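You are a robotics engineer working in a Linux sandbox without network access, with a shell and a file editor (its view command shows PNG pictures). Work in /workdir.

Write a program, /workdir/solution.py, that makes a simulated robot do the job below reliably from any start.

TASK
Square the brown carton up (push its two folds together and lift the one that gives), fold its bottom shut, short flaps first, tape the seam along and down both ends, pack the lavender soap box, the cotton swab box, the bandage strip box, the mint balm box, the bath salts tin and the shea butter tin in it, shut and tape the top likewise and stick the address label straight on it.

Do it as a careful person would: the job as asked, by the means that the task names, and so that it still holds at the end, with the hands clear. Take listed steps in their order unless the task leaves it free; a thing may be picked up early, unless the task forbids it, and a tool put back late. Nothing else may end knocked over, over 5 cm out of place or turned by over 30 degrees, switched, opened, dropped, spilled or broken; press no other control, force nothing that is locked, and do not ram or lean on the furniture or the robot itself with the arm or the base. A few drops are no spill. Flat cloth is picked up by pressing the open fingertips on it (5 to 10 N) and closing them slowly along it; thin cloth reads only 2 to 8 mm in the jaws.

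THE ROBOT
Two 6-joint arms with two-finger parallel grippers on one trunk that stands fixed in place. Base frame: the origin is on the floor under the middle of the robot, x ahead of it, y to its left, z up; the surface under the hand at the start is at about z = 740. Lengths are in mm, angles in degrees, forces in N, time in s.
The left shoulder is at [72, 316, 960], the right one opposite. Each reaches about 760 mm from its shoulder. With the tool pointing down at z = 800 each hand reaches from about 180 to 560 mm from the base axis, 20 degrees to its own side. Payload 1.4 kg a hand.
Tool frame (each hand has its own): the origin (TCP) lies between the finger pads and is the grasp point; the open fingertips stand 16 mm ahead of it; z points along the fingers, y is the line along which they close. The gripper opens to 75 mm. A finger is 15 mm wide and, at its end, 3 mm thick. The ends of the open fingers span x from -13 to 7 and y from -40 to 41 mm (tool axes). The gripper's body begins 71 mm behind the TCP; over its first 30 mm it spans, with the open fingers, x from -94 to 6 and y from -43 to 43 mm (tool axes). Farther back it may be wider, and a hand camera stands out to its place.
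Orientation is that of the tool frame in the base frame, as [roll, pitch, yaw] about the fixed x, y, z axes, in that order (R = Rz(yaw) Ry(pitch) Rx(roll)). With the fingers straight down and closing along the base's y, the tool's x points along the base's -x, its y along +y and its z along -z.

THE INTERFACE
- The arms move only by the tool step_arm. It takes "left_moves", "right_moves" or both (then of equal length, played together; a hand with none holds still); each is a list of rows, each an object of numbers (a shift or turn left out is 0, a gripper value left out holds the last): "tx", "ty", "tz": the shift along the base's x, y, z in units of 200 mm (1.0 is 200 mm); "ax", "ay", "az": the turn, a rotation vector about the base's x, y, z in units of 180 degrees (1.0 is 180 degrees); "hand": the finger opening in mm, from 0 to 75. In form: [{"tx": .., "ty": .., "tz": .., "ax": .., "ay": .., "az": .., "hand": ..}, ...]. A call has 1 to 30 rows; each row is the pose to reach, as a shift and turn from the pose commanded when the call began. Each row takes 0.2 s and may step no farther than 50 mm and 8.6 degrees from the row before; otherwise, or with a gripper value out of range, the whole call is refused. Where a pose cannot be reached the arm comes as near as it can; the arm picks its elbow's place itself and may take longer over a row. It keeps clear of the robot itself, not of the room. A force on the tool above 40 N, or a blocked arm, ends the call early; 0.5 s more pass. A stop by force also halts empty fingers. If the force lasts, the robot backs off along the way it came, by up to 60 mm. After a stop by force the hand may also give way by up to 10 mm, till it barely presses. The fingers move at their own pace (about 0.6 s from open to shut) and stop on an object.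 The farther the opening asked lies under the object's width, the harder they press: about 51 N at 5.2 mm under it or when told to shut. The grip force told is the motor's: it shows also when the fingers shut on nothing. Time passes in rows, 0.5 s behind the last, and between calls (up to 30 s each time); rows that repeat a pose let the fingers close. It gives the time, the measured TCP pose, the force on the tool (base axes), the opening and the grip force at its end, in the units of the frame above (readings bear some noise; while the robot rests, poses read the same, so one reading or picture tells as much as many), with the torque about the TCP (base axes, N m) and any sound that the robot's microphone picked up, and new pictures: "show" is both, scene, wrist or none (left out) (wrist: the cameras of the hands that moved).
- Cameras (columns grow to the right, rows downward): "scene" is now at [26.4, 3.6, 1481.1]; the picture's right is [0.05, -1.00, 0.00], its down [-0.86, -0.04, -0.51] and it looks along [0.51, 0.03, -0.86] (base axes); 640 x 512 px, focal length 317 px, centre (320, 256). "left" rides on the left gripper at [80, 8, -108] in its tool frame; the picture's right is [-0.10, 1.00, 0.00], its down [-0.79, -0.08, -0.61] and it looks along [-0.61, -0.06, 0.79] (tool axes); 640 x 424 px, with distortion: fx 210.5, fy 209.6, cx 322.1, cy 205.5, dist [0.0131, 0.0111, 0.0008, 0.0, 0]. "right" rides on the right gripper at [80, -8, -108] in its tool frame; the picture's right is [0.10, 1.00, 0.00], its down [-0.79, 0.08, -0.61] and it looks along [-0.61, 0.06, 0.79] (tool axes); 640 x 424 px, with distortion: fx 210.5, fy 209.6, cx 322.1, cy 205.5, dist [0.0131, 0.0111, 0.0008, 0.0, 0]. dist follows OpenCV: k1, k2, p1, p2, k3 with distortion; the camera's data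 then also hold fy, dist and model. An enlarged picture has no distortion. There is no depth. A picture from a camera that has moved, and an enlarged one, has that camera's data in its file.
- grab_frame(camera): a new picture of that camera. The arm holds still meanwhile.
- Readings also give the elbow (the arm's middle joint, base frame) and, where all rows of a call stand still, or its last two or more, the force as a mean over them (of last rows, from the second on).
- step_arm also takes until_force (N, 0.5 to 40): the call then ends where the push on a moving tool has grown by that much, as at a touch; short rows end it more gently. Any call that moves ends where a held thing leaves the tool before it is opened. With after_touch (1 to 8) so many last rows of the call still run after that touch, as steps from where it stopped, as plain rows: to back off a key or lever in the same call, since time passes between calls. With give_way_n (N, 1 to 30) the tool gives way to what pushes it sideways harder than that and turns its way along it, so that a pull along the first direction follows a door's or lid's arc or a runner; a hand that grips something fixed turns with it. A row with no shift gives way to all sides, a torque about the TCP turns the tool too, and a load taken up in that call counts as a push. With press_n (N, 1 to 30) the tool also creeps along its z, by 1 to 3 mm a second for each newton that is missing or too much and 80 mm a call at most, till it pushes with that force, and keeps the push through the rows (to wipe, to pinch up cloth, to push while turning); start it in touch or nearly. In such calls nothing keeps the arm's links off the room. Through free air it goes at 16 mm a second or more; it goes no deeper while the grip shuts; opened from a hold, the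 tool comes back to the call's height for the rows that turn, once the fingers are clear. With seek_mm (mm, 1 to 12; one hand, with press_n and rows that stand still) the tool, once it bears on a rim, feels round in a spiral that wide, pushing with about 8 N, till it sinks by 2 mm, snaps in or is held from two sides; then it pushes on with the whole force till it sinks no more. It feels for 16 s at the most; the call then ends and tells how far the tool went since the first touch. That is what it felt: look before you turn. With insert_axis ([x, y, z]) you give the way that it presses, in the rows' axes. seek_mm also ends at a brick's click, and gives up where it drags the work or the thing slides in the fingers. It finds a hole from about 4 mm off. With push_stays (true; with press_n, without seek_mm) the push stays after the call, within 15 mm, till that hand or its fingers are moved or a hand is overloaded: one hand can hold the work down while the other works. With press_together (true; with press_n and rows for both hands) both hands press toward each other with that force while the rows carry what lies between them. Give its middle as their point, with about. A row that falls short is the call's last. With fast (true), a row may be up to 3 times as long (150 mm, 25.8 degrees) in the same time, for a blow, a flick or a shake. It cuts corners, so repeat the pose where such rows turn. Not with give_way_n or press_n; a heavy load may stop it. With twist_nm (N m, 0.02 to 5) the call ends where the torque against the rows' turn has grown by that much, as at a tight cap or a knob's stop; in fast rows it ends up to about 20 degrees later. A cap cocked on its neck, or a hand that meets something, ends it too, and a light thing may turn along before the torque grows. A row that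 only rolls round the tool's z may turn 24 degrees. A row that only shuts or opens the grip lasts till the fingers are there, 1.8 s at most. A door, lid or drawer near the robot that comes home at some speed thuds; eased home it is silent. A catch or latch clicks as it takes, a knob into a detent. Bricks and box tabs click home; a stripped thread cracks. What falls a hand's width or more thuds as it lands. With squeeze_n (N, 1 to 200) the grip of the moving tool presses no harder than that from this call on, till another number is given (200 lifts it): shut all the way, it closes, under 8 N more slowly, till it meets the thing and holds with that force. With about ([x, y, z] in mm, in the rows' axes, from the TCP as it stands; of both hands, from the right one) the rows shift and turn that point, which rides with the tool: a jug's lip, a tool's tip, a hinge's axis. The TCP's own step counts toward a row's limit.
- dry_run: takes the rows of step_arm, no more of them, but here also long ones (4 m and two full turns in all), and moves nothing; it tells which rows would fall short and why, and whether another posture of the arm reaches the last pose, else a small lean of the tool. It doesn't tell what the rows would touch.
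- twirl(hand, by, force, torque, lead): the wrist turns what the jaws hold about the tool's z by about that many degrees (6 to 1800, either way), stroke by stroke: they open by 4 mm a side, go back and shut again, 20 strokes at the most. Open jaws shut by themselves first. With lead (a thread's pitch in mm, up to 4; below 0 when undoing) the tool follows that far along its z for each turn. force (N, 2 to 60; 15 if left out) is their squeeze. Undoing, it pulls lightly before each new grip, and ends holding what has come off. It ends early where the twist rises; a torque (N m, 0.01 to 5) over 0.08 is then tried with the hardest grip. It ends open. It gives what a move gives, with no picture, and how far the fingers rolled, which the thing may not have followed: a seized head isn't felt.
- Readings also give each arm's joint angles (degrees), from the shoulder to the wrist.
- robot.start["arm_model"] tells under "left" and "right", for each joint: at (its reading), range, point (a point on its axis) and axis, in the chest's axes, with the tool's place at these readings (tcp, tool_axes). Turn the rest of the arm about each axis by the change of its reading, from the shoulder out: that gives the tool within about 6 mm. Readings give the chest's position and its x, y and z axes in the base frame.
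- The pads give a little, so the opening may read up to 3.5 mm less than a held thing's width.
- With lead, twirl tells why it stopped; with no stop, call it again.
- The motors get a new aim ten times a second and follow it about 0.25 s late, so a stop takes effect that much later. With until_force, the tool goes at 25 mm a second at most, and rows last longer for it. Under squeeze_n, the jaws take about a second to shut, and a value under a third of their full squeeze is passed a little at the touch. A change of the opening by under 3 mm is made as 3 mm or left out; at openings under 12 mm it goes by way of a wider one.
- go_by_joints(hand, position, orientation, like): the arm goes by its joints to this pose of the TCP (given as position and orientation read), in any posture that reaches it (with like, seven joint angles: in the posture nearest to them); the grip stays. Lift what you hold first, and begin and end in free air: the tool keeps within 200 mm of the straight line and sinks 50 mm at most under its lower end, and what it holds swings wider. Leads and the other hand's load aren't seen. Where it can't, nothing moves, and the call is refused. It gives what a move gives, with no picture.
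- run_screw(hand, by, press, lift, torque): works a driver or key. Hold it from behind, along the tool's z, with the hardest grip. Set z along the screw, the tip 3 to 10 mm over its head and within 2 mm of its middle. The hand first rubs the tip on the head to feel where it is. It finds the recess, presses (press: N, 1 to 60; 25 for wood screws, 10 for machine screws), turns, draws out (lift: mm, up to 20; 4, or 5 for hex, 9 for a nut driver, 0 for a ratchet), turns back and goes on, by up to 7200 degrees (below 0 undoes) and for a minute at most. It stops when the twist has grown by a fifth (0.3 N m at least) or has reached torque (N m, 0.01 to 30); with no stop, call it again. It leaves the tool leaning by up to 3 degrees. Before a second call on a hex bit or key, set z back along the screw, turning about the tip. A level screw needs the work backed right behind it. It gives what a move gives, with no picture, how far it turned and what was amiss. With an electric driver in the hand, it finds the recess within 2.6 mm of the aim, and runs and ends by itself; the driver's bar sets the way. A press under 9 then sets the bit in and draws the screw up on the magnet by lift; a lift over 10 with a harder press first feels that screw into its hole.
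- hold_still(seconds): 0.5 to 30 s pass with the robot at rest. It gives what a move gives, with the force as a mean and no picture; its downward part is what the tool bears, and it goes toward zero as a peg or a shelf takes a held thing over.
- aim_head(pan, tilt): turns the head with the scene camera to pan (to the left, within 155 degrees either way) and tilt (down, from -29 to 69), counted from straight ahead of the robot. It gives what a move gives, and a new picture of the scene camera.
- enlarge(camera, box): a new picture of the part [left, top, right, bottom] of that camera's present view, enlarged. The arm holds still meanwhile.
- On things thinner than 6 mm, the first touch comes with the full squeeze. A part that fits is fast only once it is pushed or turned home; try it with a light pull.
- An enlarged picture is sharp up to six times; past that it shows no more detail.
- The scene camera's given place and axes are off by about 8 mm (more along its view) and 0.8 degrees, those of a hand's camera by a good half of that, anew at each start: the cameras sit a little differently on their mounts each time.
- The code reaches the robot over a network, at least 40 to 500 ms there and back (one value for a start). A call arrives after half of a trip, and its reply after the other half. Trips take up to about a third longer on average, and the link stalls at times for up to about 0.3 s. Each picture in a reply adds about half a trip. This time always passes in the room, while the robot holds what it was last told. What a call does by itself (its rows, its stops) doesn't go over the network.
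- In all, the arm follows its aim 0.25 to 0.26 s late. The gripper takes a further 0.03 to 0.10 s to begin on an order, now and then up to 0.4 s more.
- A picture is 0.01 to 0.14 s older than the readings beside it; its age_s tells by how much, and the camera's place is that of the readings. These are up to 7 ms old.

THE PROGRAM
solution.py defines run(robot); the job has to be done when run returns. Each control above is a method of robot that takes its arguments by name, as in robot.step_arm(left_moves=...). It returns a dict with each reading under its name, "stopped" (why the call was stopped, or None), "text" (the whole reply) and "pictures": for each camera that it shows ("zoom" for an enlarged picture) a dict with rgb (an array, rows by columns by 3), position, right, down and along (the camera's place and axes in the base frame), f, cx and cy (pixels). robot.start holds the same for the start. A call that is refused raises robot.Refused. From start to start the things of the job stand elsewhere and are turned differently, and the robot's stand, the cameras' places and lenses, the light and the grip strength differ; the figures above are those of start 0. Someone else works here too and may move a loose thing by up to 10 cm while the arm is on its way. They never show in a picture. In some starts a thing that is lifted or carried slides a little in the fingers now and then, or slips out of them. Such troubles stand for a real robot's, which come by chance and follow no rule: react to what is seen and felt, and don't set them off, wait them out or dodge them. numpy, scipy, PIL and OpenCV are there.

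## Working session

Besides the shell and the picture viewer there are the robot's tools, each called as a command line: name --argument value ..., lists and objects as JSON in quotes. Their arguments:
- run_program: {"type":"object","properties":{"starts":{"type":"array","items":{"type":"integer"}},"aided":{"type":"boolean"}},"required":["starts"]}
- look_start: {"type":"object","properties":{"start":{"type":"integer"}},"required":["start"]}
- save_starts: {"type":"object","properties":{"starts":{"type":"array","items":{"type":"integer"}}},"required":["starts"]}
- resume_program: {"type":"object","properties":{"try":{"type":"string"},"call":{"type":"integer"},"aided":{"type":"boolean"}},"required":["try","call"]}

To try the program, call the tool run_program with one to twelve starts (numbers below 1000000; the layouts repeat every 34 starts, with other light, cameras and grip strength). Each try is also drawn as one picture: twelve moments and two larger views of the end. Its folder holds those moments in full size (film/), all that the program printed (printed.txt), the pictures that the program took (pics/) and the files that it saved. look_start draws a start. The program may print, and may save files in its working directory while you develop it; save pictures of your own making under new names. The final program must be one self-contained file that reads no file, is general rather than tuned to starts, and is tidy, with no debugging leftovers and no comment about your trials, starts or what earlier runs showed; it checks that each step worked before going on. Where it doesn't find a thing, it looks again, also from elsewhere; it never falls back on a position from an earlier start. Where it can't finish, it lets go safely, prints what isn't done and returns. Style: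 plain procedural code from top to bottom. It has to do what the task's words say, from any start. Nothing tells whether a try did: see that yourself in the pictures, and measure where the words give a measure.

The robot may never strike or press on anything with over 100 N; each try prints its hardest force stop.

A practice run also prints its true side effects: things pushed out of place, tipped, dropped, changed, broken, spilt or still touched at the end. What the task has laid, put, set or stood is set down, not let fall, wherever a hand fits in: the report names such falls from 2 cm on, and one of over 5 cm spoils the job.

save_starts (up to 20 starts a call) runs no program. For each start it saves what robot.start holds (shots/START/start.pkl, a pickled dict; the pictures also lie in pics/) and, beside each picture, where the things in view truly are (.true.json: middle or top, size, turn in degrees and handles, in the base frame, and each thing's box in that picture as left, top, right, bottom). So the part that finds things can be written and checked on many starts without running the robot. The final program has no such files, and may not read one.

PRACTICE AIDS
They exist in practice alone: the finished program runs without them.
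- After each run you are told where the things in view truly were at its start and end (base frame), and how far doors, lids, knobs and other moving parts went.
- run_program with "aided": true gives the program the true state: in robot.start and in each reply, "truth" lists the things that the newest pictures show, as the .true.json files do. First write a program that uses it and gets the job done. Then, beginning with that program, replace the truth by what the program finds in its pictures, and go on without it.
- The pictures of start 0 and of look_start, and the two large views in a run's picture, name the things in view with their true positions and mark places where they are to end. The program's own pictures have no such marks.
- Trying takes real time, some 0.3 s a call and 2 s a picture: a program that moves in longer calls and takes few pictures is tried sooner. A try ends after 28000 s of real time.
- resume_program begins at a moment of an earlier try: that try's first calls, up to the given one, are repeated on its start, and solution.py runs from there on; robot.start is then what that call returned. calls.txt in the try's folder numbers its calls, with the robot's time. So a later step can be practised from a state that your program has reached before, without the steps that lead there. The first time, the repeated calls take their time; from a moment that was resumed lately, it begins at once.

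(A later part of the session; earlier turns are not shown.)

View /workdir/pics/m1.png

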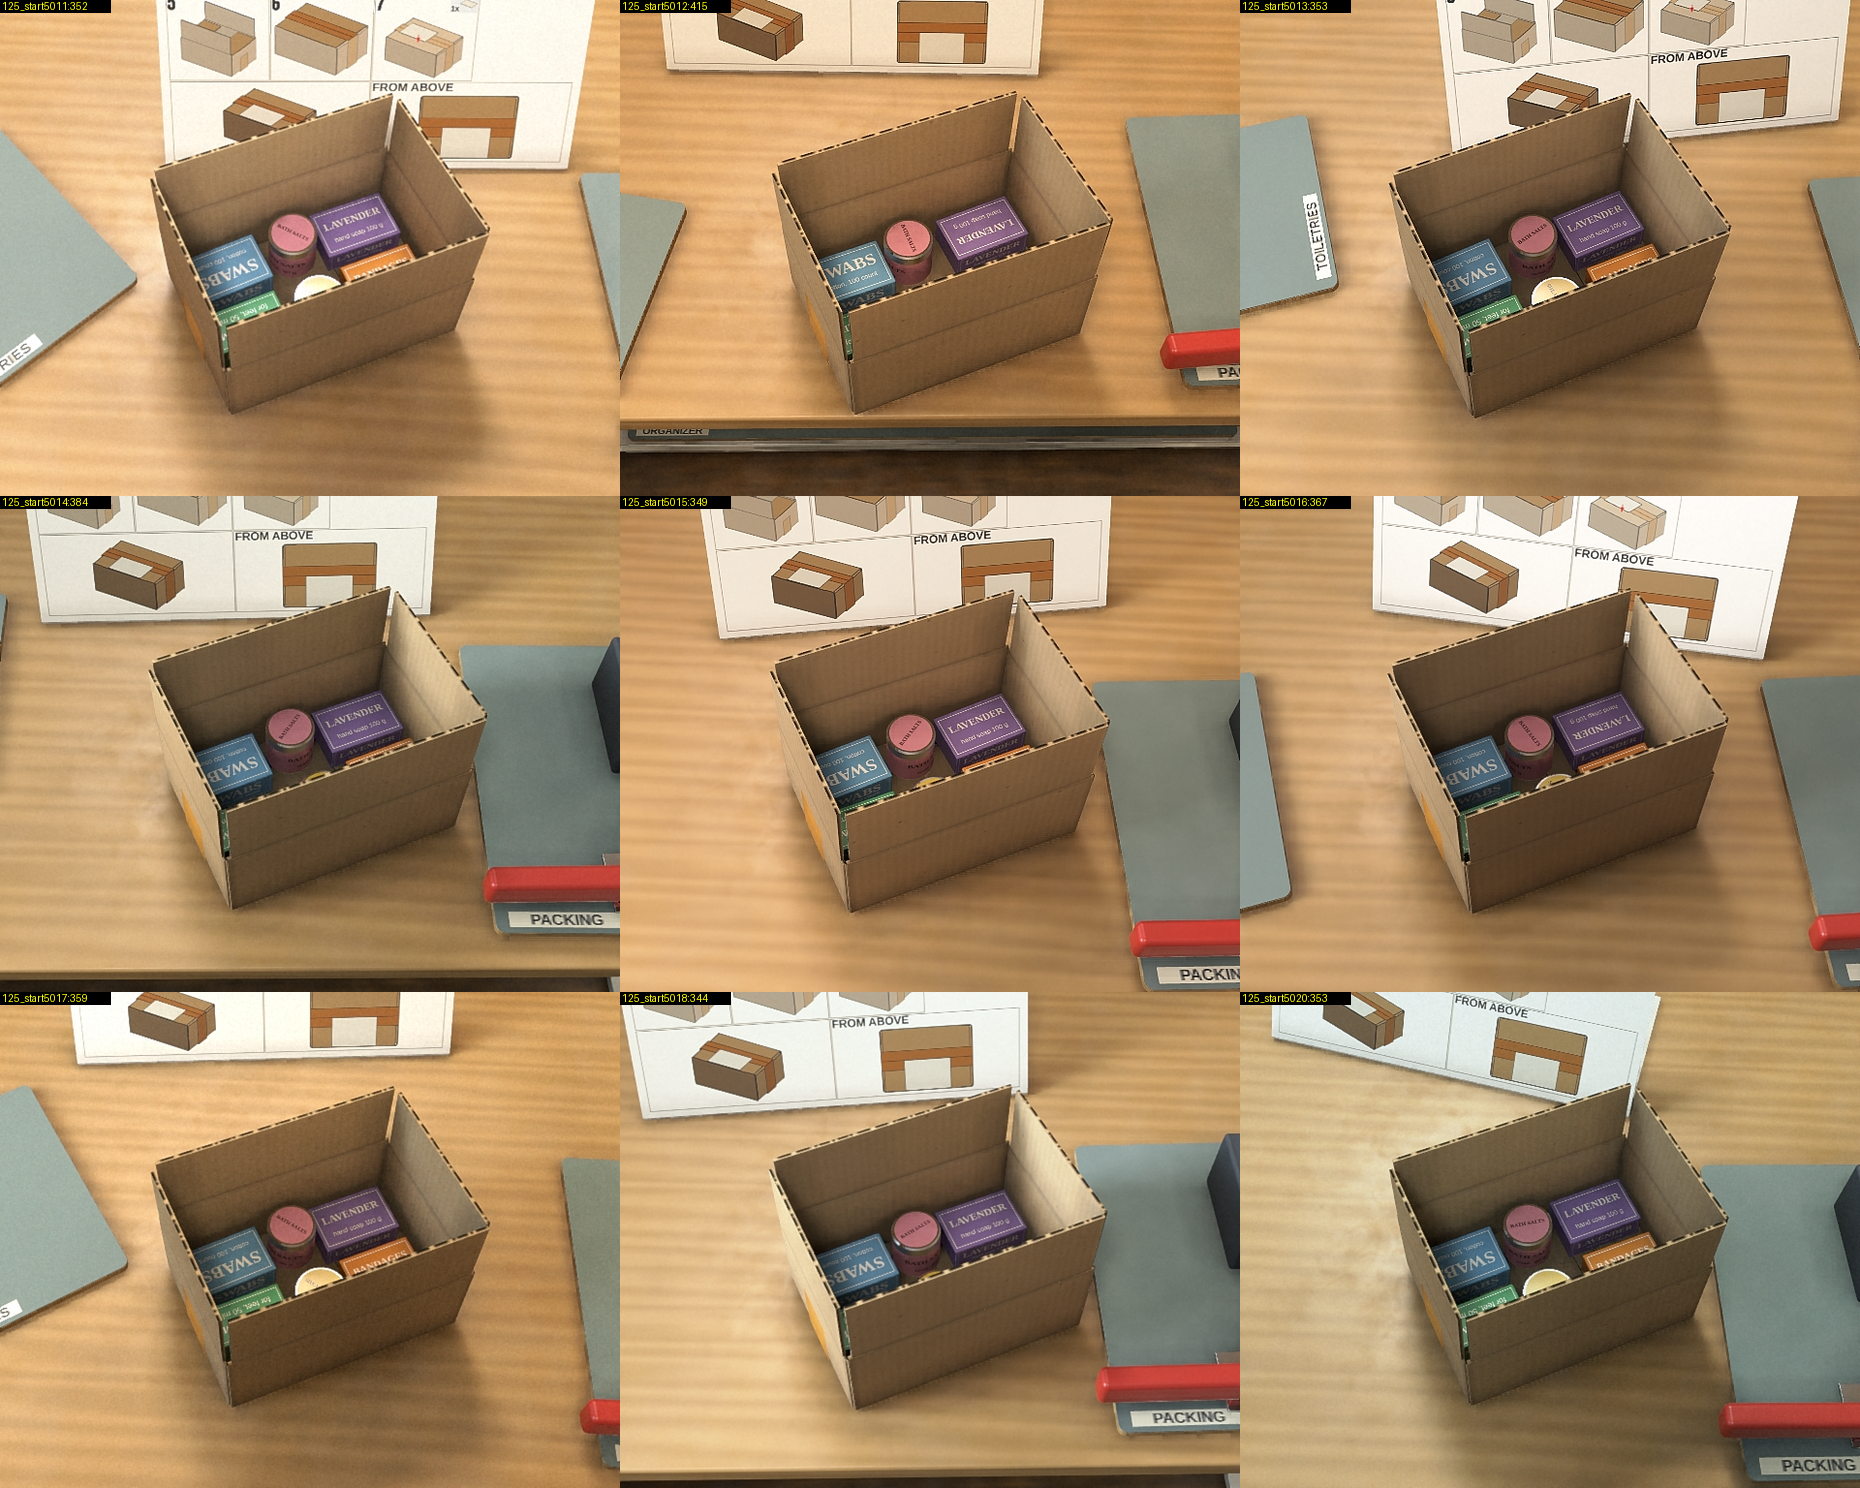

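View /workdir/pics/m2.png

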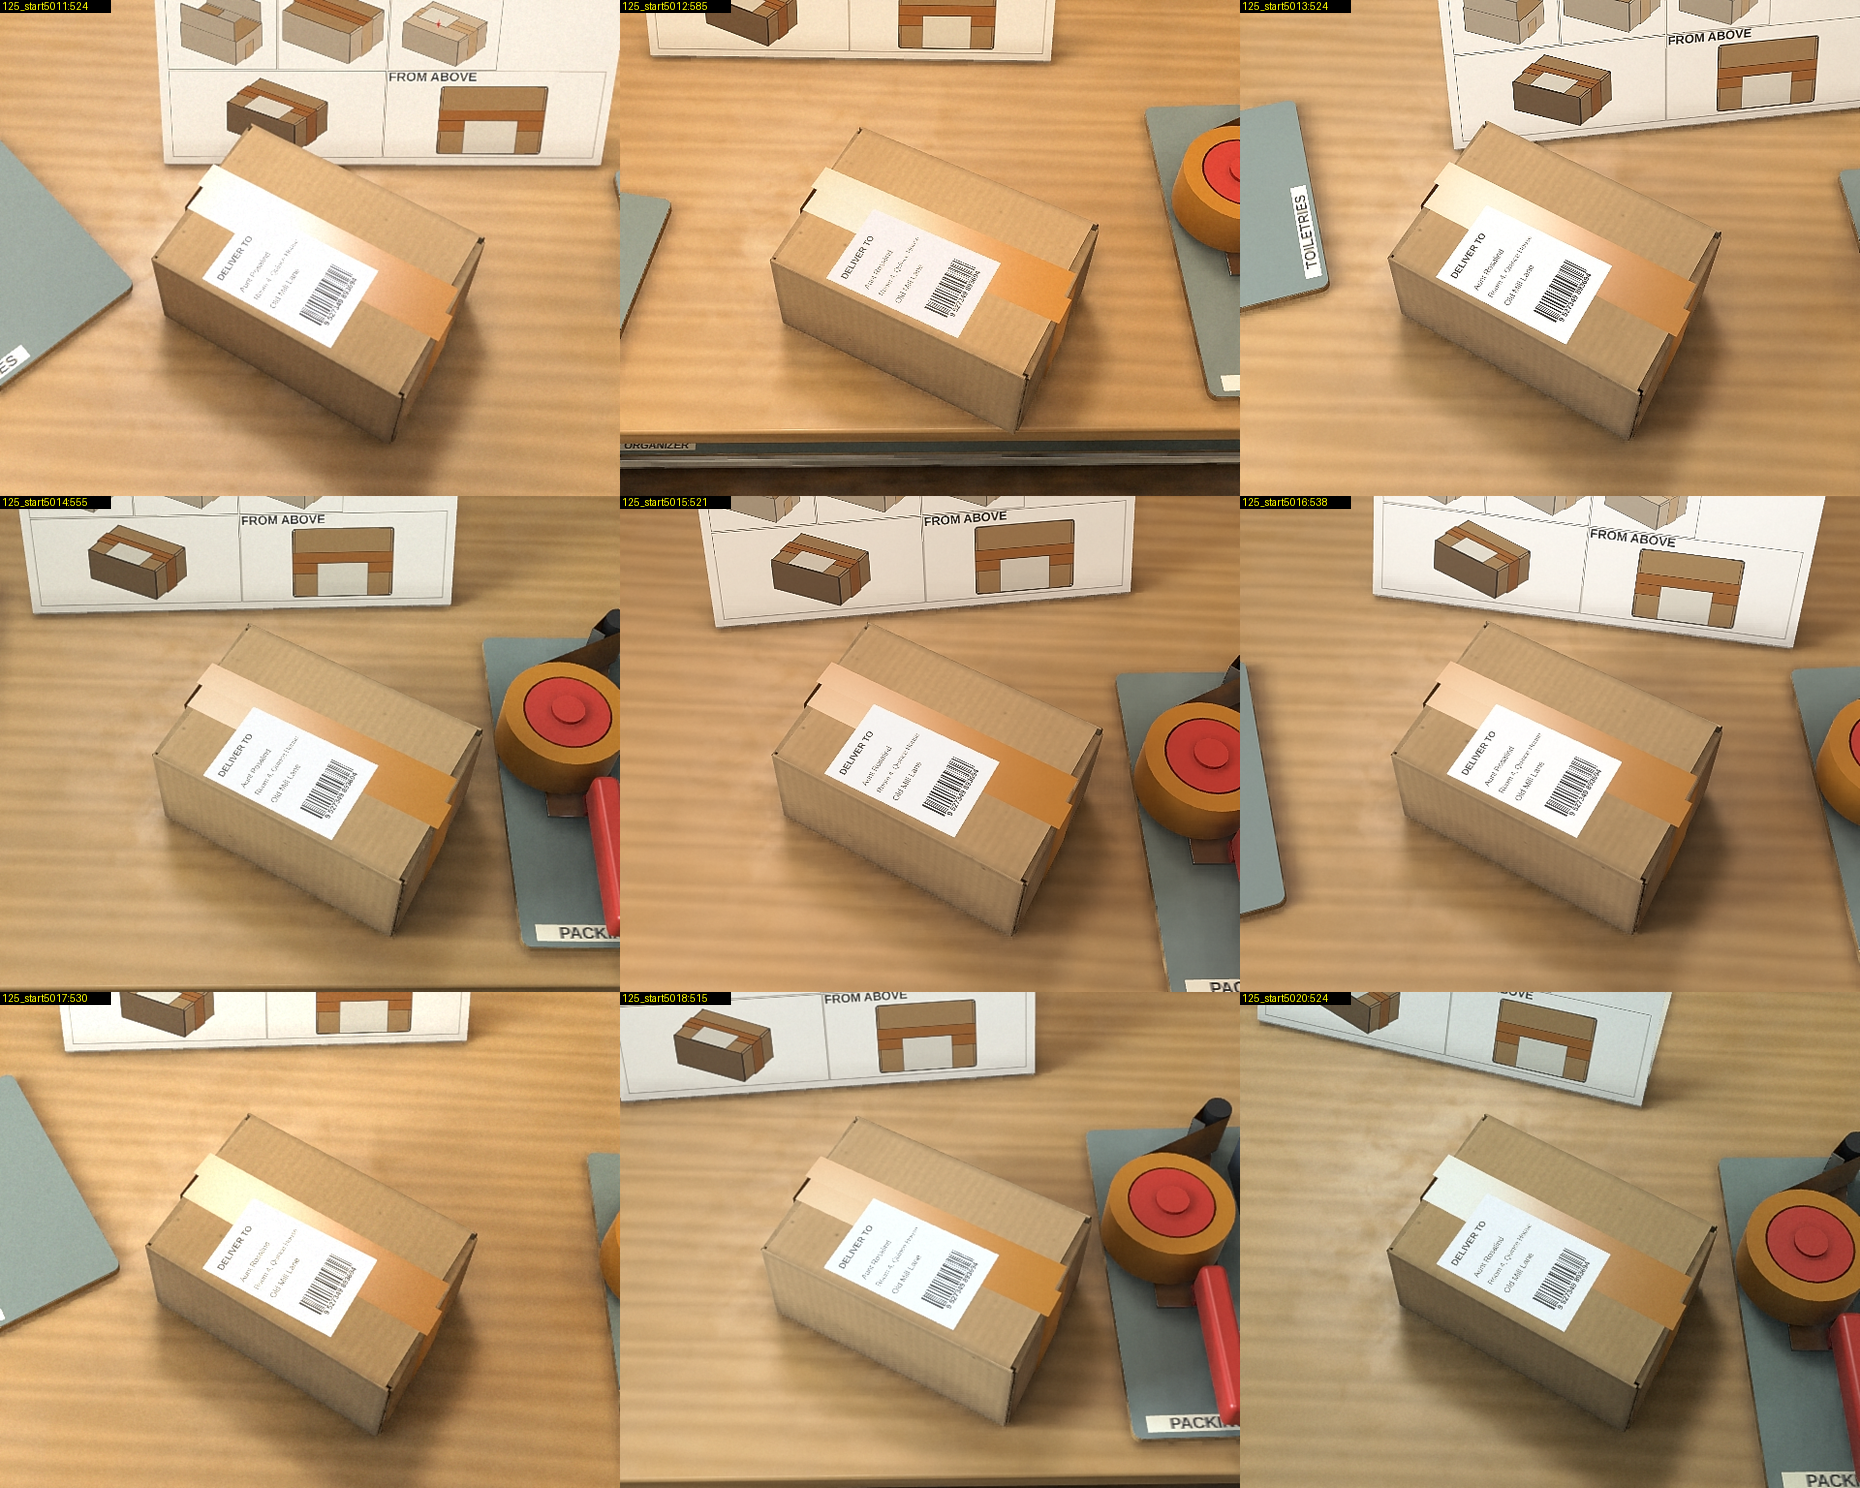

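```bash
cd /workdir; cp solution.py final_126.py; python3 -m py_compile solution.py; grep -c dbg solution.py; wc solution.py
```

```text
0
 1701 11431 80984 solution.py
```

run_program --starts '[5021,5022,5023,5024,5025,5026,5027,5028,5029,5030]'

```text
start 5021: the program ran to its end; ended at 1142 s after 506 calls; force stops 0; side effects: none; picture: runs/126_start5021/film.png
truly, at the start (base frame, mm): brown carton middle [421.0, 135.0, 742.0], turned -90.0 degrees; lavender soap box middle [510.0, 561.0, 763.0], turned -76.0 degrees; brown carton inside top [378.0, 135.0, 818.0], turned -90.0 degrees; cotton swab box middle [537.0, 454.0, 764.0], turned -76.0 degrees; bandage strip box middle [427.0, 539.0, 762.0], turned -76.0 degrees; mint balm box middle [455.0, 433.0, 766.0], turned -76.0 degrees; bath salts tin middle [350.0, 519.0, 773.0], turned -76.0 degrees; shea butter tin middle [377.0, 413.0, 766.0], turned -76.0 degrees; address label middle [480.0, -348.0, 824.0], turned -90.0 degrees; brown carton back bottom flap middle [334.0, -15.0, 751.0], turned to 0.0 degrees (shut 90.0, open 0.0); brown carton front bottom flap middle [334.0, 135.0, 742.0], turned to 0.0 degrees (shut 90.0, open 0.0); brown carton back wall middle [420.0, -15.0, 751.0], turned to 178.0 degrees (shut 90.0, open 0.0); brown carton left bottom flap middle [338.0, 170.0, 748.0], turned to 0.0 degrees (shut 90.0, open 0.0); brown carton left wall middle [421.0, 170.0, 748.0], turned to 2.0 degrees (shut 90.0, open 0.0); toiletries work board middle [436.0, 485.0, 744.0], turned -76.0 degrees; brown carton back top flap middle [507.0, -15.0, 751.0], turned to 0.0 degrees (shut 90.0, open 0.0)
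truly, at the end (base frame, mm): brown carton middle [535.0, -36.0, 790.0], turned -120.0 degrees; lavender soap box middle [471.0, -83.0, 761.0], turned 60.0 degrees; brown carton inside top [469.0, 2.0, 748.0], turned -120.0 degrees; cotton swab box middle [539.0, 37.0, 762.0], turned -118.0 degrees; bandage strip box middle [418.0, -54.0, 760.0], turned 60.0 degrees; mint balm box middle [486.0, 71.0, 764.0], turned -120.0 degrees; bath salts tin middle [510.0, -25.0, 767.0], turned 161.0 degrees; shea butter tin middle [450.0, 7.0, 761.0], turned 162.0 degrees; address label middle [437.0, 13.0, 840.0], turned -30.0 degrees; toiletries work board middle [436.0, 485.0, 744.0], turned -76.0 degrees; label feeder middle [506.0, -348.0, 786.0], turned -90.0 degrees; packing work board middle [455.0, -285.0, 744.0], turned -90.0 degrees
truly, parts that move: brown carton back bottom flap turns from 90 (shut) to 0 (open) degrees: 0 at the start, -10.3 to 90.3 on the way, 90 at the end; brown carton front bottom flap turns from 90 (shut) to 0 (open) degrees: 0 at the start, -0.2 to 90.3 on the way, 90 at the end; brown carton back wall turns from 90 (shut) to 0 (open) degrees: 178 at the start, 45 to 178 on the way, 92.3 at the end; brown carton left bottom flap turns from 90 (shut) to 0 (open) degrees: 0 at the start, 0 to 111 on the way, 89.7 at the end; brown carton left wall turns from 90 (shut) to 0 (open) degrees: 2 at the start, 2 to 135 on the way, 87.7 at the end; brown carton back top flap turns from 90 (shut) to 0 (open) degrees: 0 at the start, -1.7 to 90.3 on the way, 90.3 at the end; brown carton left top flap turns from 90 (shut) to 0 (open) degrees: 0 at the start, 0 to 107.4 on the way, 90 at the end; brown carton front top flap turns from 90 (shut) to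 0 (open) degrees: 0 at the start, -11.2 to 90.3 on the way, 90.2 at the end

start 5022: the program ran to its end; ended at 1376 s after 547 calls; force stops 0; side effects: none; picture: runs/126_start5022/film.png
truly, at the start (base frame, mm): brown carton middle [379.0, 62.0, 742.0], turned -71.0 degrees; lavender soap box middle [456.0, 446.0, 763.0], turned 15.0 degrees; brown carton inside top [339.0, 48.0, 818.0], turned -71.0 degrees; cotton swab box middle [563.0, 473.0, 764.0], turned 15.0 degrees; bandage strip box middle [477.0, 363.0, 762.0], turned 15.0 degrees; mint balm box middle [584.0, 391.0, 766.0], turned 15.0 degrees; bath salts tin middle [498.0, 286.0, 773.0], turned 15.0 degrees; shea butter tin middle [604.0, 314.0, 766.0], turned 15.0 degrees; address label middle [462.0, -427.0, 824.0], turned -91.0 degrees; brown carton front bottom flap middle [298.0, 33.0, 742.0], turned to 0.0 degrees (shut 90.0, open 0.0); brown carton left bottom flap middle [290.0, 68.0, 748.0], turned to 0.0 degrees (shut 90.0, open 0.0); brown carton back bottom flap middle [347.0, -108.0, 751.0], turned to 0.0 degrees (shut 90.0, open 0.0); brown carton left wall middle [367.0, 95.0, 748.0], turned to 2.0 degrees (shut 90.0, open 0.0); brown carton back wall middle [429.0, -80.0, 751.0], turned to 178.0 degrees (shut 90.0, open 0.0); brown carton left top flap middle [445.0, 122.0, 748.0], turned to 0.0 degrees (shut 90.0, open 0.0); brown carton front top flap middle [461.0, 90.0, 742.0], turned to 0.0 degrees (shut 90.0, open 0.0)
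truly, at the end (base frame, mm): brown carton middle [521.0, -65.0, 790.0], turned -122.0 degrees; lavender soap box middle [456.0, -107.0, 761.0], turned -120.0 degrees; brown carton inside top [455.0, -24.0, 748.0], turned -122.0 degrees; cotton swab box middle [529.0, 13.0, 762.0], turned 60.0 degrees; bandage strip box middle [403.0, -79.0, 760.0], turned -122.0 degrees; mint balm box middle [476.0, 46.0, 764.0], turned 58.0 degrees; shea butter tin middle [439.0, -11.0, 761.0], turned 14.0 degrees; address label middle [428.0, -3.0, 840.0], turned -31.0 degrees; label feeder middle [488.0, -427.0, 786.0], turned -91.0 degrees; packing work board middle [439.0, -363.0, 744.0], turned -91.0 degrees; red tape gun middle [437.0, -298.0, 778.0], turned -2.0 degrees
truly, parts that move: brown carton front bottom flap turns from 90 (shut) to 0 (open) degrees: 0 at the start, -0.7 to 90.3 on the way, 90 at the end; brown carton left bottom flap turns from 90 (shut) to 0 (open) degrees: 0 at the start, 0 to 109.7 on the way, 89.7 at the end; brown carton back bottom flap turns from 90 (shut) to 0 (open) degrees: 0 at the start, -10.8 to 90.3 on the way, 90 at the end; brown carton left wall turns from 90 (shut) to 0 (open) degrees: 2 at the start, 2 to 135 on the way, 87.5 at the end; brown carton back wall turns from 90 (shut) to 0 (open) degrees: 178 at the start, 45 to 178 on the way, 92.5 at the end; brown carton left top flap turns from 90 (shut) to 0 (open) degrees: 0 at the start, -0.2 to 106.1 on the way, 89.9 at the end; brown carton front top flap turns from 90 (shut) to 0 (open) degrees: 0 at the start, -10.7 to 90.3 on the way, 90.1 at the end; brown carton back top flap turns from 90 (shut) to 0 (open) degrees: 0 at the start, -1.1 to 90.3 on the way, 90.2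 at the end
Mishap: the cotton swab box is not in the fingers.
Mishap: the shea butter tin has been moved.

start 5023: the program ran to its end; ended at 1159 s after 523 calls; force stops 0; side effects: none; picture: runs/126_start5023/film.png
truly, at the start (base frame, mm): brown carton middle [318.0, -38.0, 742.0], turned -85.0 degrees; lavender soap box middle [360.0, 359.0, 763.0], turned 5.0 degrees; brown carton inside top [276.0, -41.0, 818.0], turned -85.0 degrees; cotton swab box middle [470.0, 369.0, 764.0], turned 5.0 degrees; bandage strip box middle [368.0, 275.0, 762.0], turned 5.0 degrees; mint balm box middle [477.0, 285.0, 766.0], turned 5.0 degrees; bath salts tin middle [375.0, 195.0, 773.0], turned 5.0 degrees; shea butter tin middle [485.0, 205.0, 766.0], turned 5.0 degrees; address label middle [430.0, -498.0, 824.0], turned -90.0 degrees; brown carton back wall middle [330.0, -187.0, 751.0], turned to 178.0 degrees (shut 90.0, open 0.0); brown carton left wall middle [315.0, -3.0, 748.0], turned to 2.0 degrees (shut 90.0, open 0.0); brown carton back bottom flap middle [244.0, -194.0, 751.0], turned to 0.0 degrees (shut 90.0, open 0.0); brown carton back top flap middle [416.0, -180.0, 751.0], turned to 0.0 degrees (shut 90.0, open 0.0); brown carton front bottom flap middle [232.0, -45.0, 742.0], turned to 0.0 degrees (shut 90.0, open 0.0); brown carton front top flap middle [404.0, -31.0, 742.0], turned to 0.0 degrees (shut 90.0, open 0.0); brown carton left bottom flap middle [233.0, -10.0, 748.0], turned to 0.0 degrees (shut 90.0, open 0.0)
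truly, at the end (base frame, mm): brown carton middle [491.0, -58.0, 790.0], turned -121.0 degrees; lavender soap box middle [425.0, -101.0, 761.0], turned -123.0 degrees; brown carton inside top [425.0, -19.0, 748.0], turned -121.0 degrees; cotton swab box middle [492.0, 16.0, 762.0], turned 61.0 degrees; bandage strip box middle [374.0, -71.0, 760.0], turned -121.0 degrees; mint balm box middle [445.0, 49.0, 764.0], turned 59.0 degrees; bath salts tin middle [465.0, -45.0, 767.0], turned -110.0 degrees; shea butter tin middle [408.0, -14.0, 761.0], turned -116.0 degrees; address label middle [395.0, 2.0, 840.0], turned -30.0 degrees; label feeder middle [456.0, -498.0, 786.0], turned -90.0 degrees; packing work board middle [405.0, -435.0, 744.0], turned -90.0 degrees; red tape gun middle [403.0, -369.0, 778.0], turned -1.0 degrees; toiletries work board middle [423.0, 275.0, 744.0], turned 5.0 degrees
truly, parts that move: brown carton back wall turns from 90 (shut) to 0 (open) degrees: 178 at the start, 45 to 178 on the way, 92.4 at the end; brown carton left wall turns from 90 (shut) to 0 (open) degrees: 2 at the start, 2 to 135 on the way, 87.6 at the end; brown carton back bottom flap turns from 90 (shut) to 0 (open) degrees: 0 at the start, -10.3 to 90.3 on the way, 90 at the end; brown carton back top flap turns from 90 (shut) to 0 (open) degrees: 0 at the start, -1.4 to 90.3 on the way, 90.2 at the end; brown carton front bottom flap turns from 90 (shut) to 0 (open) degrees: 0 at the start, -1.1 to 90.3 on the way, 90 at the end; brown carton front top flap turns from 90 (shut) to 0 (open) degrees: 0 at the start, -9.7 to 90.3 on the way, 90.2 at the end; brown carton left bottom flap turns from 90 (shut) to 0 (open) degrees: 0 at the start, 0 to 111.1 on the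 way, 89.7 at the end; brown carton left top flap turns from 90 (shut) to 0 (open) degrees: 0 at the start, 0 to 109.4 on the way, 89.9 at the end

start 5024: the program ran to its end; ended at 829 s after 380 calls; force stops 0; side effects: none; picture: runs/126_start5024/film.png
truly, at the start (base frame, mm): brown carton middle [484.0, 153.0, 742.0], turned -85.0 degrees; lavender soap box middle [746.0, 421.0, 763.0], turned -146.0 degrees; brown carton inside top [442.0, 150.0, 818.0], turned -85.0 degrees; cotton swab box middle [655.0, 359.0, 764.0], turned -146.0 degrees; bandage strip box middle [699.0, 491.0, 762.0], turned -146.0 degrees; mint balm box middle [607.0, 430.0, 766.0], turned -146.0 degrees; bath salts tin middle [654.0, 558.0, 773.0], turned -146.0 degrees; shea butter tin middle [563.0, 496.0, 766.0], turned -146.0 degrees; address label middle [566.0, -317.0, 824.0], turned -86.0 degrees; brown carton back bottom flap middle [409.0, -3.0, 751.0], turned to 0.0 degrees (shut 90.0, open 0.0); brown carton left bottom flap middle [399.0, 181.0, 748.0], turned to 0.0 degrees (shut 90.0, open 0.0); brown carton front bottom flap middle [398.0, 146.0, 742.0], turned to 0.0 degrees (shut 90.0, open 0.0); brown carton left wall middle [481.0, 188.0, 748.0], turned to 2.0 degrees (shut 90.0, open 0.0); brown carton back wall middle [495.0, 4.0, 751.0], turned to 178.0 degrees (shut 90.0, open 0.0); brown carton left top flap middle [563.0, 194.0, 748.0], turned to 0.0 degrees (shut 90.0, open 0.0); brown carton back top flap middle [582.0, 10.0, 751.0], turned to 0.0 degrees (shut 90.0, open 0.0)
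truly, at the end (base frame, mm): brown carton middle [537.0, 57.0, 790.0], turned -68.0 degrees; lavender soap box middle [425.0, 82.0, 761.0], turned -68.0 degrees; brown carton inside top [466.0, 29.0, 748.0], turned -68.0 degrees; cotton swab box middle [534.0, -21.0, 762.0], turned 115.0 degrees; mint balm box middle [483.0, 110.0, 764.0], turned -66.0 degrees; bath salts tin middle [418.0, 393.0, 764.0], turned 24.0 degrees; shea butter tin middle [512.0, 43.0, 761.0], turned 10.0 degrees; address label middle [566.0, -317.0, 824.0], turned -86.0 degrees; red tape gun middle [427.0, -274.0, 778.0], turned -84.0 degrees
truly, parts that move: brown carton back bottom flap turns from 90 (shut) to 0 (open) degrees: 0 at the start, -10 to 90.3 on the way, 90.1 at the end; brown carton left bottom flap turns from 90 (shut) to 0 (open) degrees: 0 at the start, 0 to 114.1 on the way, 89.8 at the end; brown carton front bottom flap turns from 90 (shut) to 0 (open) degrees: 0 at the start, -1.1 to 90.3 on the way, 90.1 at the end; brown carton left wall turns from 90 (shut) to 0 (open) degrees: 2 at the start, 2 to 135 on the way, 87.5 at the end; brown carton back wall turns from 90 (shut) to 0 (open) degrees: 178 at the start, 45 to 178 on the way, 92.5 at the end; brown carton left top flap turns from 90 (shut) to 0 (open) degrees: 0 at the start, 0 to 4.5 on the way, 0.2 at the end; brown carton back top flap turns from 90 (shut) to 0 (open) degrees: 0 at the start, -1.6 to 1.4 on the way, -0.4 at the end; brown carton front top flap turns from 90 (shut) to 0 (open) degrees: 0 at the start, -11.3 to 4.9 on the way, 0.7 at the end
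Mishap: stopped in row 14 (left hand): the held thing left the tool; the commanded pose is now the measured one.
Stopped at packing: the hand does not reach the bath salts tin. Not done: packing, bringing it back, folding the top shut, taping the top, putting the tape gun back, sticking the label on.

start 5025: the program ran to its end; ended at 1271 s after 589 calls; force stops 0; side effects: none; picture: runs/126_start5025/film.png
truly, at the start (base frame, mm): brown carton middle [480.0, 42.0, 742.0], turned -76.0 degrees; lavender soap box middle [582.0, 294.0, 763.0], turned 169.0 degrees; brown carton inside top [439.0, 33.0, 818.0], turned -76.0 degrees; cotton swab box middle [474.0, 315.0, 764.0], turned 169.0 degrees; bandage strip box middle [599.0, 377.0, 762.0], turned 169.0 degrees; mint balm box middle [491.0, 399.0, 766.0], turned 169.0 degrees; bath salts tin middle [615.0, 455.0, 773.0], turned 169.0 degrees; shea butter tin middle [507.0, 477.0, 766.0], turned 169.0 degrees; address label middle [520.0, -426.0, 824.0], turned -87.0 degrees; brown carton left bottom flap middle [391.0, 57.0, 748.0], turned to 0.0 degrees (shut 90.0, open 0.0); brown carton front bottom flap middle [396.0, 22.0, 742.0], turned to 0.0 degrees (shut 90.0, open 0.0); brown carton back bottom flap middle [431.0, -124.0, 751.0], turned to 0.0 degrees (shut 90.0, open 0.0); brown carton left wall middle [471.0, 77.0, 748.0], turned to 2.0 degrees (shut 90.0, open 0.0); brown carton back wall middle [515.0, -103.0, 751.0], turned to 178.0 degrees (shut 90.0, open 0.0); brown carton left top flap middle [552.0, 96.0, 748.0], turned to 0.0 degrees (shut 90.0, open 0.0); brown carton front top flap middle [564.0, 63.0, 742.0], turned to 0.0 degrees (shut 90.0, open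 0.0)
truly, at the end (base frame, mm): brown carton middle [532.0, -60.0, 790.0], turned -120.0 degrees; brown carton inside top [465.0, -22.0, 748.0], turned -120.0 degrees; cotton swab box middle [533.0, 18.0, 762.0], turned -117.0 degrees; bath salts tin middle [507.0, -47.0, 767.0], turned -63.0 degrees; shea butter tin middle [447.0, -15.0, 761.0], turned 48.0 degrees; address label middle [438.0, -4.0, 840.0], turned -29.0 degrees; packing work board middle [491.0, -364.0, 744.0], turned -87.0 degrees; label feeder middle [546.0, -424.0, 786.0], turned -87.0 degrees
truly, parts that move: brown carton left bottom flap turns from 90 (shut) to 0 (open) degrees: 0 at the start, 0 to 114.2 on the way, 89.7 at the end; brown carton front bottom flap turns from 90 (shut) to 0 (open) degrees: 0 at the start, -1 to 90.3 on the way, 90 at the end; brown carton back bottom flap turns from 90 (shut) to 0 (open) degrees: 0 at the start, -10.7 to 90.3 on the way, 90 at the end; brown carton left wall turns from 90 (shut) to 0 (open) degrees: 2 at the start, 2 to 135 on the way, 87.6 at the end; brown carton back wall turns from 90 (shut) to 0 (open) degrees: 178 at the start, 45 to 178 on the way, 92.4 at the end; brown carton left top flap turns from 90 (shut) to 0 (open) degrees: 0 at the start, -0.3 to 110 on the way, 89.9 at the end; brown carton front top flap turns from 90 (shut) to 0 (open) degrees: 0 at the start, -10.4 to 90.3 on the way, 90.2 at the end; brown carton back top flap turns from 90 (shut) to 0 (open) degrees: 0 at the start, -1 to 90.3 on the way, 90.3 at the end
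Mishap: the tape has not caught.
Mishap: the bath salts tin has been moved.
Mishap: the shea butter tin is not in the fingers.

start 5026: the program ran to its end; ended at 1280 s after 518 calls; force stops 0; side effects: none; picture: runs/126_start5026/film.png
truly, at the start (base frame, mm): brown carton middle [501.0, 24.0, 742.0], turned -97.0 degrees; lavender soap box middle [563.0, 250.0, 763.0], turned -169.0 degrees; brown carton inside top [459.0, 30.0, 818.0], turned -97.0 degrees; cotton swab box middle [455.0, 229.0, 764.0], turned -169.0 degrees; bandage strip box middle [547.0, 333.0, 762.0], turned -169.0 degrees; mint balm box middle [439.0, 312.0, 766.0], turned -169.0 degrees; bath salts tin middle [532.0, 412.0, 773.0], turned -169.0 degrees; shea butter tin middle [424.0, 391.0, 766.0], turned -169.0 degrees; address label middle [593.0, -451.0, 824.0], turned -89.0 degrees; brown carton back bottom flap middle [397.0, -114.0, 751.0], turned to 0.0 degrees (shut 90.0, open 0.0); brown carton front bottom flap middle [416.0, 35.0, 742.0], turned to 0.0 degrees (shut 90.0, open 0.0); brown carton left bottom flap middle [424.0, 70.0, 748.0], turned to 0.0 degrees (shut 90.0, open 0.0); brown carton right bottom flap middle [396.0, -149.0, 744.0], turned to -0.0 degrees (shut 90.0, open 0.0); brown carton back wall middle [482.0, -124.0, 751.0], turned to 178.0 degrees (shut 90.0, open 0.0); brown carton left wall middle [506.0, 59.0, 748.0], turned to 2.0 degrees (shut 90.0, open 0.0); brown carton back top flap middle [568.0, -135.0, 751.0], turned to 0.0 degrees (shut 90.0, open 0.0)
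truly, at the end (base frame, mm): brown carton middle [557.0, -63.0, 790.0], turned -121.0 degrees; brown carton inside top [491.0, -24.0, 748.0], turned -121.0 degrees; cotton swab box middle [559.0, 11.0, 762.0], turned -119.0 degrees; bandage strip box middle [437.0, -76.0, 760.0], turned 59.0 degrees; mint balm box middle [512.0, 45.0, 764.0], turned -122.0 degrees; bath salts tin middle [530.0, -56.0, 767.0], turned -11.0 degrees; shea butter tin middle [474.0, -19.0, 760.0], turned 71.0 degrees; address label middle [462.0, -7.0, 840.0], turned -29.0 degrees; toiletries work board middle [492.0, 328.0, 744.0], turned -169.0 degrees
truly, parts that move: brown carton back bottom flap turns from 90 (shut) to 0 (open) degrees: 0 at the start, -10.5 to 90.3 on the way, 90 at the end; brown carton front bottom flap turns from 90 (shut) to 0 (open) degrees: 0 at the start, -1.1 to 90.3 on the way, 90 at the end; brown carton left bottom flap turns from 90 (shut) to 0 (open) degrees: 0 at the start, 0 to 113 on the way, 89.7 at the end; brown carton right bottom flap turns from 90 (shut) to 0 (open) degrees: -0 at the start, -0 to 115.7 on the way, 89.7 at the end; brown carton back wall turns from 90 (shut) to 0 (open) degrees: 178 at the start, 45 to 178 on the way, 91.4 at the end; brown carton left wall turns from 90 (shut) to 0 (open) degrees: 2 at the start, 2 to 135 on the way, 88.6 at the end; brown carton back top flap turns from 90 (shut) to 0 (open) degrees: 0 at the start, -1 to 90.3 on the way, 90.2 at the end; brown carton left top flap turns from 90 (shut) to 0 (open) degrees: 0 at the start, 0 to 106.5 on the way, 89.9 at the end

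start 5027: the program ran to its end; ended at 1274 s after 544 calls; force stops 0; side effects: none; picture: runs/126_start5027/film.png
truly, at the start (base frame, mm): lavender soap box middle [454.0, 342.0, 763.0], turned 88.0 degrees; brown carton inside top [431.0, 124.0, 818.0], turned -97.0 degrees; cotton swab box middle [457.0, 451.0, 764.0], turned 88.0 degrees; bandage strip box middle [538.0, 339.0, 762.0], turned 88.0 degrees; mint balm box middle [542.0, 449.0, 766.0], turned 88.0 degrees; bath salts tin middle [618.0, 336.0, 773.0], turned 88.0 degrees; shea butter tin middle [622.0, 446.0, 766.0], turned 88.0 degrees; address label middle [580.0, -398.0, 824.0], turned -90.0 degrees; brown carton back bottom flap middle [370.0, -20.0, 751.0], turned to 0.0 degrees (shut 90.0, open 0.0); brown carton front bottom flap middle [387.0, 129.0, 742.0], turned to 0.0 degrees (shut 90.0, open 0.0); brown carton back wall middle [456.0, -30.0, 751.0], turned to 178.0 degrees (shut 90.0, open 0.0); brown carton left bottom flap middle [395.0, 164.0, 748.0], turned to 0.0 degrees (shut 90.0, open 0.0); toiletries work board middle [545.0, 394.0, 744.0], turned 88.0 degrees; brown carton left wall middle [477.0, 154.0, 748.0], turned to 2.0 degrees (shut 90.0, open 0.0); brown carton back top flap middle [541.0, -40.0, 751.0], turned to 0.0 degrees (shut 90.0, open 0.0); brown carton front top flap middle [559.0, 109.0, 742.0], turned to 0.0 degrees (shut 90.0, open 0.0)
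truly, at the end (base frame, mm): brown carton middle [545.0, -58.0, 790.0], turned -120.0 degrees; lavender soap box middle [480.0, -103.0, 761.0], turned 63.0 degrees; brown carton inside top [478.0, -20.0, 748.0], turned -120.0 degrees; cotton swab box middle [546.0, 14.0, 762.0], turned 61.0 degrees; bandage strip box middle [423.0, -78.0, 760.0], turned -120.0 degrees; mint balm box middle [495.0, 47.0, 764.0], turned 61.0 degrees; bath salts tin middle [519.0, -44.0, 767.0], turned -153.0 degrees; shea butter tin middle [460.0, -11.0, 761.0], turned 72.0 degrees; address label middle [450.0, -4.0, 840.0], turned -30.0 degrees
truly, parts that move: brown carton back bottom flap turns from 90 (shut) to 0 (open) degrees: 0 at the start, -10.2 to 90.3 on the way, 90 at the end; brown carton front bottom flap turns from 90 (shut) to 0 (open) degrees: 0 at the start, -0.8 to 90.3 on the way, 90 at the end; brown carton back wall turns from 90 (shut) to 0 (open) degrees: 178 at the start, 45 to 178 on the way, 92.4 at the end; brown carton left bottom flap turns from 90 (shut) to 0 (open) degrees: 0 at the start, 0 to 112 on the way, 89.7 at the end; brown carton left wall turns from 90 (shut) to 0 (open) degrees: 2 at the start, 2 to 135 on the way, 87.6 at the end; brown carton back top flap turns from 90 (shut) to 0 (open) degrees: 0 at the start, -0.7 to 90.3 on the way, 90.2 at the end; brown carton front top flap turns from 90 (shut) to 0 (open) degrees: 0 at the start, -11 to 90.3 on the way, 90.2 at the end; brown carton left top flap turns from 90 (shut) to 0 (open) degrees: 0 at the start, 0 to 108.7 on the way, 89.9 at the end
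Mishap: stopped in row 4 (left hand): the held thing left the tool; the commanded pose is now the measured one.
Mishap: the shea butter tin has been moved.

start 5028: the program ran to its end; ended at 1242 s after 519 calls; force stops 0; side effects: none; picture: runs/126_start5028/film.png
truly, at the start (base frame, mm): brown carton middle [420.0, -15.0, 742.0], turned -90.0 degrees; lavender soap box middle [437.0, 324.0, 763.0], turned 77.0 degrees; brown carton inside top [378.0, -15.0, 818.0], turned -90.0 degrees; cotton swab box middle [462.0, 432.0, 764.0], turned 77.0 degrees; bandage strip box middle [520.0, 305.0, 762.0], turned 77.0 degrees; mint balm box middle [545.0, 412.0, 766.0], turned 77.0 degrees; bath salts tin middle [598.0, 287.0, 773.0], turned 77.0 degrees; shea butter tin middle [623.0, 394.0, 766.0], turned 77.0 degrees; address label middle [480.0, -498.0, 824.0], turned -90.0 degrees; brown carton front bottom flap middle [334.0, -15.0, 742.0], turned to 0.0 degrees (shut 90.0, open 0.0); brown carton left bottom flap middle [338.0, 20.0, 748.0], turned to 0.0 degrees (shut 90.0, open 0.0); brown carton back bottom flap middle [334.0, -165.0, 751.0], turned to 0.0 degrees (shut 90.0, open 0.0); brown carton left wall middle [421.0, 20.0, 748.0], turned to 2.0 degrees (shut 90.0, open 0.0); brown carton back wall middle [420.0, -165.0, 751.0], turned to 178.0 degrees (shut 90.0, open 0.0); brown carton left top flap middle [503.0, 20.0, 748.0], turned to 0.0 degrees (shut 90.0, open 0.0); brown carton front top flap middle [507.0, -15.0, 742.0], turned to 0.0 degrees (shut 90.0, open 0.0)
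truly, at the end (base frame, mm): brown carton middle [532.0, -64.0, 790.0], turned -122.0 degrees; lavender soap box middle [465.0, -104.0, 761.0], turned -120.0 degrees; brown carton inside top [467.0, -23.0, 748.0], turned -122.0 degrees; cotton swab box middle [537.0, 9.0, 762.0], turned 62.0 degrees; mint balm box middle [487.0, 43.0, 764.0], turned 59.0 degrees; shea butter tin middle [453.0, -12.0, 760.0], turned -164.0 degrees; address label middle [439.0, -1.0, 840.0], turned -31.0 degrees; packing work board middle [455.0, -435.0, 744.0], turned -90.0 degrees; label feeder middle [506.0, -498.0, 786.0], turned -90.0 degrees; red tape gun middle [451.0, -370.0, 778.0], turned -2.0 degrees
truly, parts that move: brown carton front bottom flap turns from 90 (shut) to 0 (open) degrees: 0 at the start, -0.5 to 90.3 on the way, 90 at the end; brown carton left bottom flap turns from 90 (shut) to 0 (open) degrees: 0 at the start, 0 to 111.9 on the way, 89.7 at the end; brown carton back bottom flap turns from 90 (shut) to 0 (open) degrees: 0 at the start, -10.8 to 90.3 on the way, 90 at the end; brown carton left wall turns from 90 (shut) to 0 (open) degrees: 2 at the start, 2 to 135 on the way, 87.6 at the end; brown carton back wall turns from 90 (shut) to 0 (open) degrees: 178 at the start, 45 to 178 on the way, 92.4 at the end; brown carton left top flap turns from 90 (shut) to 0 (open) degrees: 0 at the start, -0.3 to 107.4 on the way, 89.9 at the end; brown carton front top flap turns from 90 (shut) to 0 (open) degrees: 0 at the start, -9.9 to 90.3 on the way, 90.2 at the end; brown carton back top flap turns from 90 (shut) to 0 (open) degrees: 0 at the start, -1.2 to 90.3 on the way, 90.2 at the end

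start 5029: the program ran to its end; ended at 1320 s after 548 calls; force stops 0; side effects: none; picture: runs/126_start5029/film.png
truly, at the start (base frame, mm): brown carton middle [489.0, 49.0, 742.0], turned -83.0 degrees; lavender soap box middle [468.0, 294.0, 763.0], turned 102.0 degrees; brown carton inside top [447.0, 44.0, 818.0], turned -83.0 degrees; cotton swab box middle [446.0, 402.0, 764.0], turned 102.0 degrees; bandage strip box middle [552.0, 312.0, 762.0], turned 102.0 degrees; mint balm box middle [529.0, 420.0, 766.0], turned 102.0 degrees; bath salts tin middle [630.0, 328.0, 773.0], turned 102.0 degrees; shea butter tin middle [607.0, 436.0, 766.0], turned 102.0 degrees; address label middle [565.0, -426.0, 824.0], turned -90.0 degrees; brown carton front bottom flap middle [403.0, 39.0, 742.0], turned to 0.0 degrees (shut 90.0, open 0.0); brown carton left bottom flap middle [403.0, 74.0, 748.0], turned to 0.0 degrees (shut 90.0, open 0.0); brown carton back bottom flap middle [420.0, -110.0, 751.0], turned to 0.0 degrees (shut 90.0, open 0.0); brown carton left wall middle [485.0, 84.0, 748.0], turned to 2.0 degrees (shut 90.0, open 0.0); brown carton back wall middle [506.0, -100.0, 751.0], turned to 178.0 degrees (shut 90.0, open 0.0); brown carton left top flap middle [566.0, 93.0, 748.0], turned to 0.0 degrees (shut 90.0, open 0.0); brown carton front top flap middle [574.0, 59.0, 742.0], turned to 0.0 degrees (shut 90.0, open 0.0)
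truly, at the end (base frame, mm): brown carton middle [535.0, -60.0, 790.0], turned -120.0 degrees; lavender soap box middle [420.0, -74.0, 761.0], turned 60.0 degrees; brown carton inside top [469.0, -22.0, 748.0], turned -120.0 degrees; cotton swab box middle [472.0, -108.0, 762.0], turned -119.0 degrees; mint balm box middle [544.0, 8.0, 764.0], turned 60.0 degrees; shea butter tin middle [451.0, -11.0, 761.0], turned 83.0 degrees; address label middle [444.0, -2.0, 840.0], turned -30.0 degrees
truly, parts that move: brown carton front bottom flap turns from 90 (shut) to 0 (open) degrees: 0 at the start, 0 to 90.3 on the way, 90 at the end; brown carton left bottom flap turns from 90 (shut) to 0 (open) degrees: 0 at the start, 0 to 112 on the way, 89.7 at the end; brown carton back bottom flap turns from 90 (shut) to 0 (open) degrees: 0 at the start, -10.2 to 90.3 on the way, 90 at the end; brown carton left wall turns from 90 (shut) to 0 (open) degrees: 2 at the start, 2 to 135 on the way, 87.5 at the end; brown carton back wall turns from 90 (shut) to 0 (open) degrees: 178 at the start, 45 to 178 on the way, 92.5 at the end; brown carton left top flap turns from 90 (shut) to 0 (open) degrees: 0 at the start, 0 to 107 on the way, 89.9 at the end; brown carton front top flap turns from 90 (shut) to 0 (open) degrees: 0 at the start, -10.1 to 90.3 on the way, 90.2 at the end; brown carton back top flap turns from 90 (shut) to 0 (open) degrees: 0 at the start, -1.4 to 90.3 on the way, 90.2 at the end
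Mishap: the lavender soap box has been moved.

start 5030: the program ran to its end; ended at 1333 s after 531 calls; force stops 0; side effects: none; picture: runs/126_start5030/film.png
truly, at the start (base frame, mm): brown carton middle [397.0, 156.0, 742.0], turned -85.0 degrees; lavender soap box middle [459.0, 363.0, 763.0], turned -174.0 degrees; brown carton inside top [355.0, 152.0, 818.0], turned -85.0 degrees; cotton swab box middle [350.0, 352.0, 764.0], turned -174.0 degrees; bandage strip box middle [450.0, 447.0, 762.0], turned -174.0 degrees; mint balm box middle [341.0, 436.0, 766.0], turned -174.0 degrees; bath salts tin middle [442.0, 527.0, 773.0], turned -174.0 degrees; shea butter tin middle [333.0, 516.0, 766.0], turned -174.0 degrees; address label middle [464.0, -380.0, 824.0], turned -93.0 degrees; brown carton back bottom flap middle [324.0, -1.0, 751.0], turned to 0.0 degrees (shut 90.0, open 0.0); brown carton back wall middle [410.0, 6.0, 751.0], turned to 178.0 degrees (shut 90.0, open 0.0); brown carton front bottom flap middle [311.0, 148.0, 742.0], turned to 0.0 degrees (shut 90.0, open 0.0); brown carton left bottom flap middle [312.0, 183.0, 748.0], turned to 0.0 degrees (shut 90.0, open 0.0); toiletries work board middle [395.0, 447.0, 744.0], turned -174.0 degrees; brown carton left wall middle [394.0, 191.0, 748.0], turned to 2.0 degrees (shut 90.0, open 0.0); brown carton back top flap middle [496.0, 14.0, 751.0], turned to 0.0 degrees (shut 90.0, open 0.0)
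truly, at the end (base frame, mm): brown carton middle [525.0, -61.0, 790.0], turned -121.0 degrees; lavender soap box middle [463.0, -103.0, 761.0], turned 61.0 degrees; brown carton inside top [459.0, -21.0, 748.0], turned -121.0 degrees; cotton swab box middle [530.0, 15.0, 762.0], turned -118.0 degrees; bandage strip box middle [404.0, -73.0, 760.0], turned 59.0 degrees; mint balm box middle [479.0, 50.0, 764.0], turned -120.0 degrees; bath salts tin middle [499.0, -48.0, 767.0], turned 68.0 degrees; shea butter tin middle [441.0, -14.0, 761.0], turned 66.0 degrees; address label middle [431.0, -6.0, 840.0], turned -31.0 degrees; toiletries work board middle [395.0, 447.0, 744.0], turned -174.0 degrees; label feeder middle [490.0, -381.0, 786.0], turned -93.0 degrees; packing work board middle [443.0, -315.0, 744.0], turned -93.0 degrees; red tape gun middle [443.0, -252.0, 778.0], turned -4.0 degrees
truly, parts that move: brown carton back bottom flap turns from 90 (shut) to 0 (open) degrees: 0 at the start, -10.1 to 90.3 on the way, 90 at the end; brown carton back wall turns from 90 (shut) to 0 (open) degrees: 178 at the start, 45 to 178 on the way, 92.5 at the end; brown carton front bottom flap turns from 90 (shut) to 0 (open) degrees: 0 at the start, -0.7 to 90.3 on the way, 90 at the end; brown carton left bottom flap turns from 90 (shut) to 0 (open) degrees: 0 at the start, 0 to 113 on the way, 89.7 at the end; brown carton left wall turns from 90 (shut) to 0 (open) degrees: 2 at the start, 2 to 135 on the way, 87.5 at the end; brown carton back top flap turns from 90 (shut) to 0 (open) degrees: 0 at the start, -1.6 to 90.3 on the way, 90.2 at the end; brown carton left top flap turns from 90 (shut) to 0 (open) degrees: 0 at the start, 0 to 108.3 on the way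, 89.9 at the end; brown carton front top flap turns from 90 (shut) to 0 (open) degrees: 0 at the start, -10 to 90.3 on the way, 90.2 at the end
```

```bash
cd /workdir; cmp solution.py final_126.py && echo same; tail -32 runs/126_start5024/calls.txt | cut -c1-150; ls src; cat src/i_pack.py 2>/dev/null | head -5
```

```text
same
349 770.8 s step_arm
350 770.8 s enlarge
351 771.4 s enlarge
352 777.7 s step_arm
353 777.8 s enlarge
354 779.8 s step_arm
355 782.2 s step_arm
356 784.0 s step_arm
357 786.0 s step_arm
358 790.2 s step_arm
359 791.8 s step_arm
360 792.9 s step_arm
361 794.3 s step_arm
362 795.6 s step_arm
363 797.8 s step_arm
364 797.9 s enlarge
365 798.4 s enlarge
366 803.2 s step_arm
367 805.0 s step_arm
368 809.4 s step_arm
369 814.0 s step_arm
370 815.6 s step_arm
371 817.4 s step_arm
372 820.7 s step_arm
373 820.8 s enlarge
374 821.7 s enlarge
375 822.4 s enlarge
376 824.2 s step_arm
377 825.4 s step_arm
378 826.8 s step_arm
379 828.0 s step_arm
380 828.8 s step_arm
a_kin.py
b_motion.py
c_vision.py
d_calib.py
e_things.py
f_square.py
g_shut.py
h_tape.py
i_turn.py
j_pack.py
k_label.py
log.txt
mk.py
t
x1.txt
x2.txt
y_dbg.py
z_run.py
```

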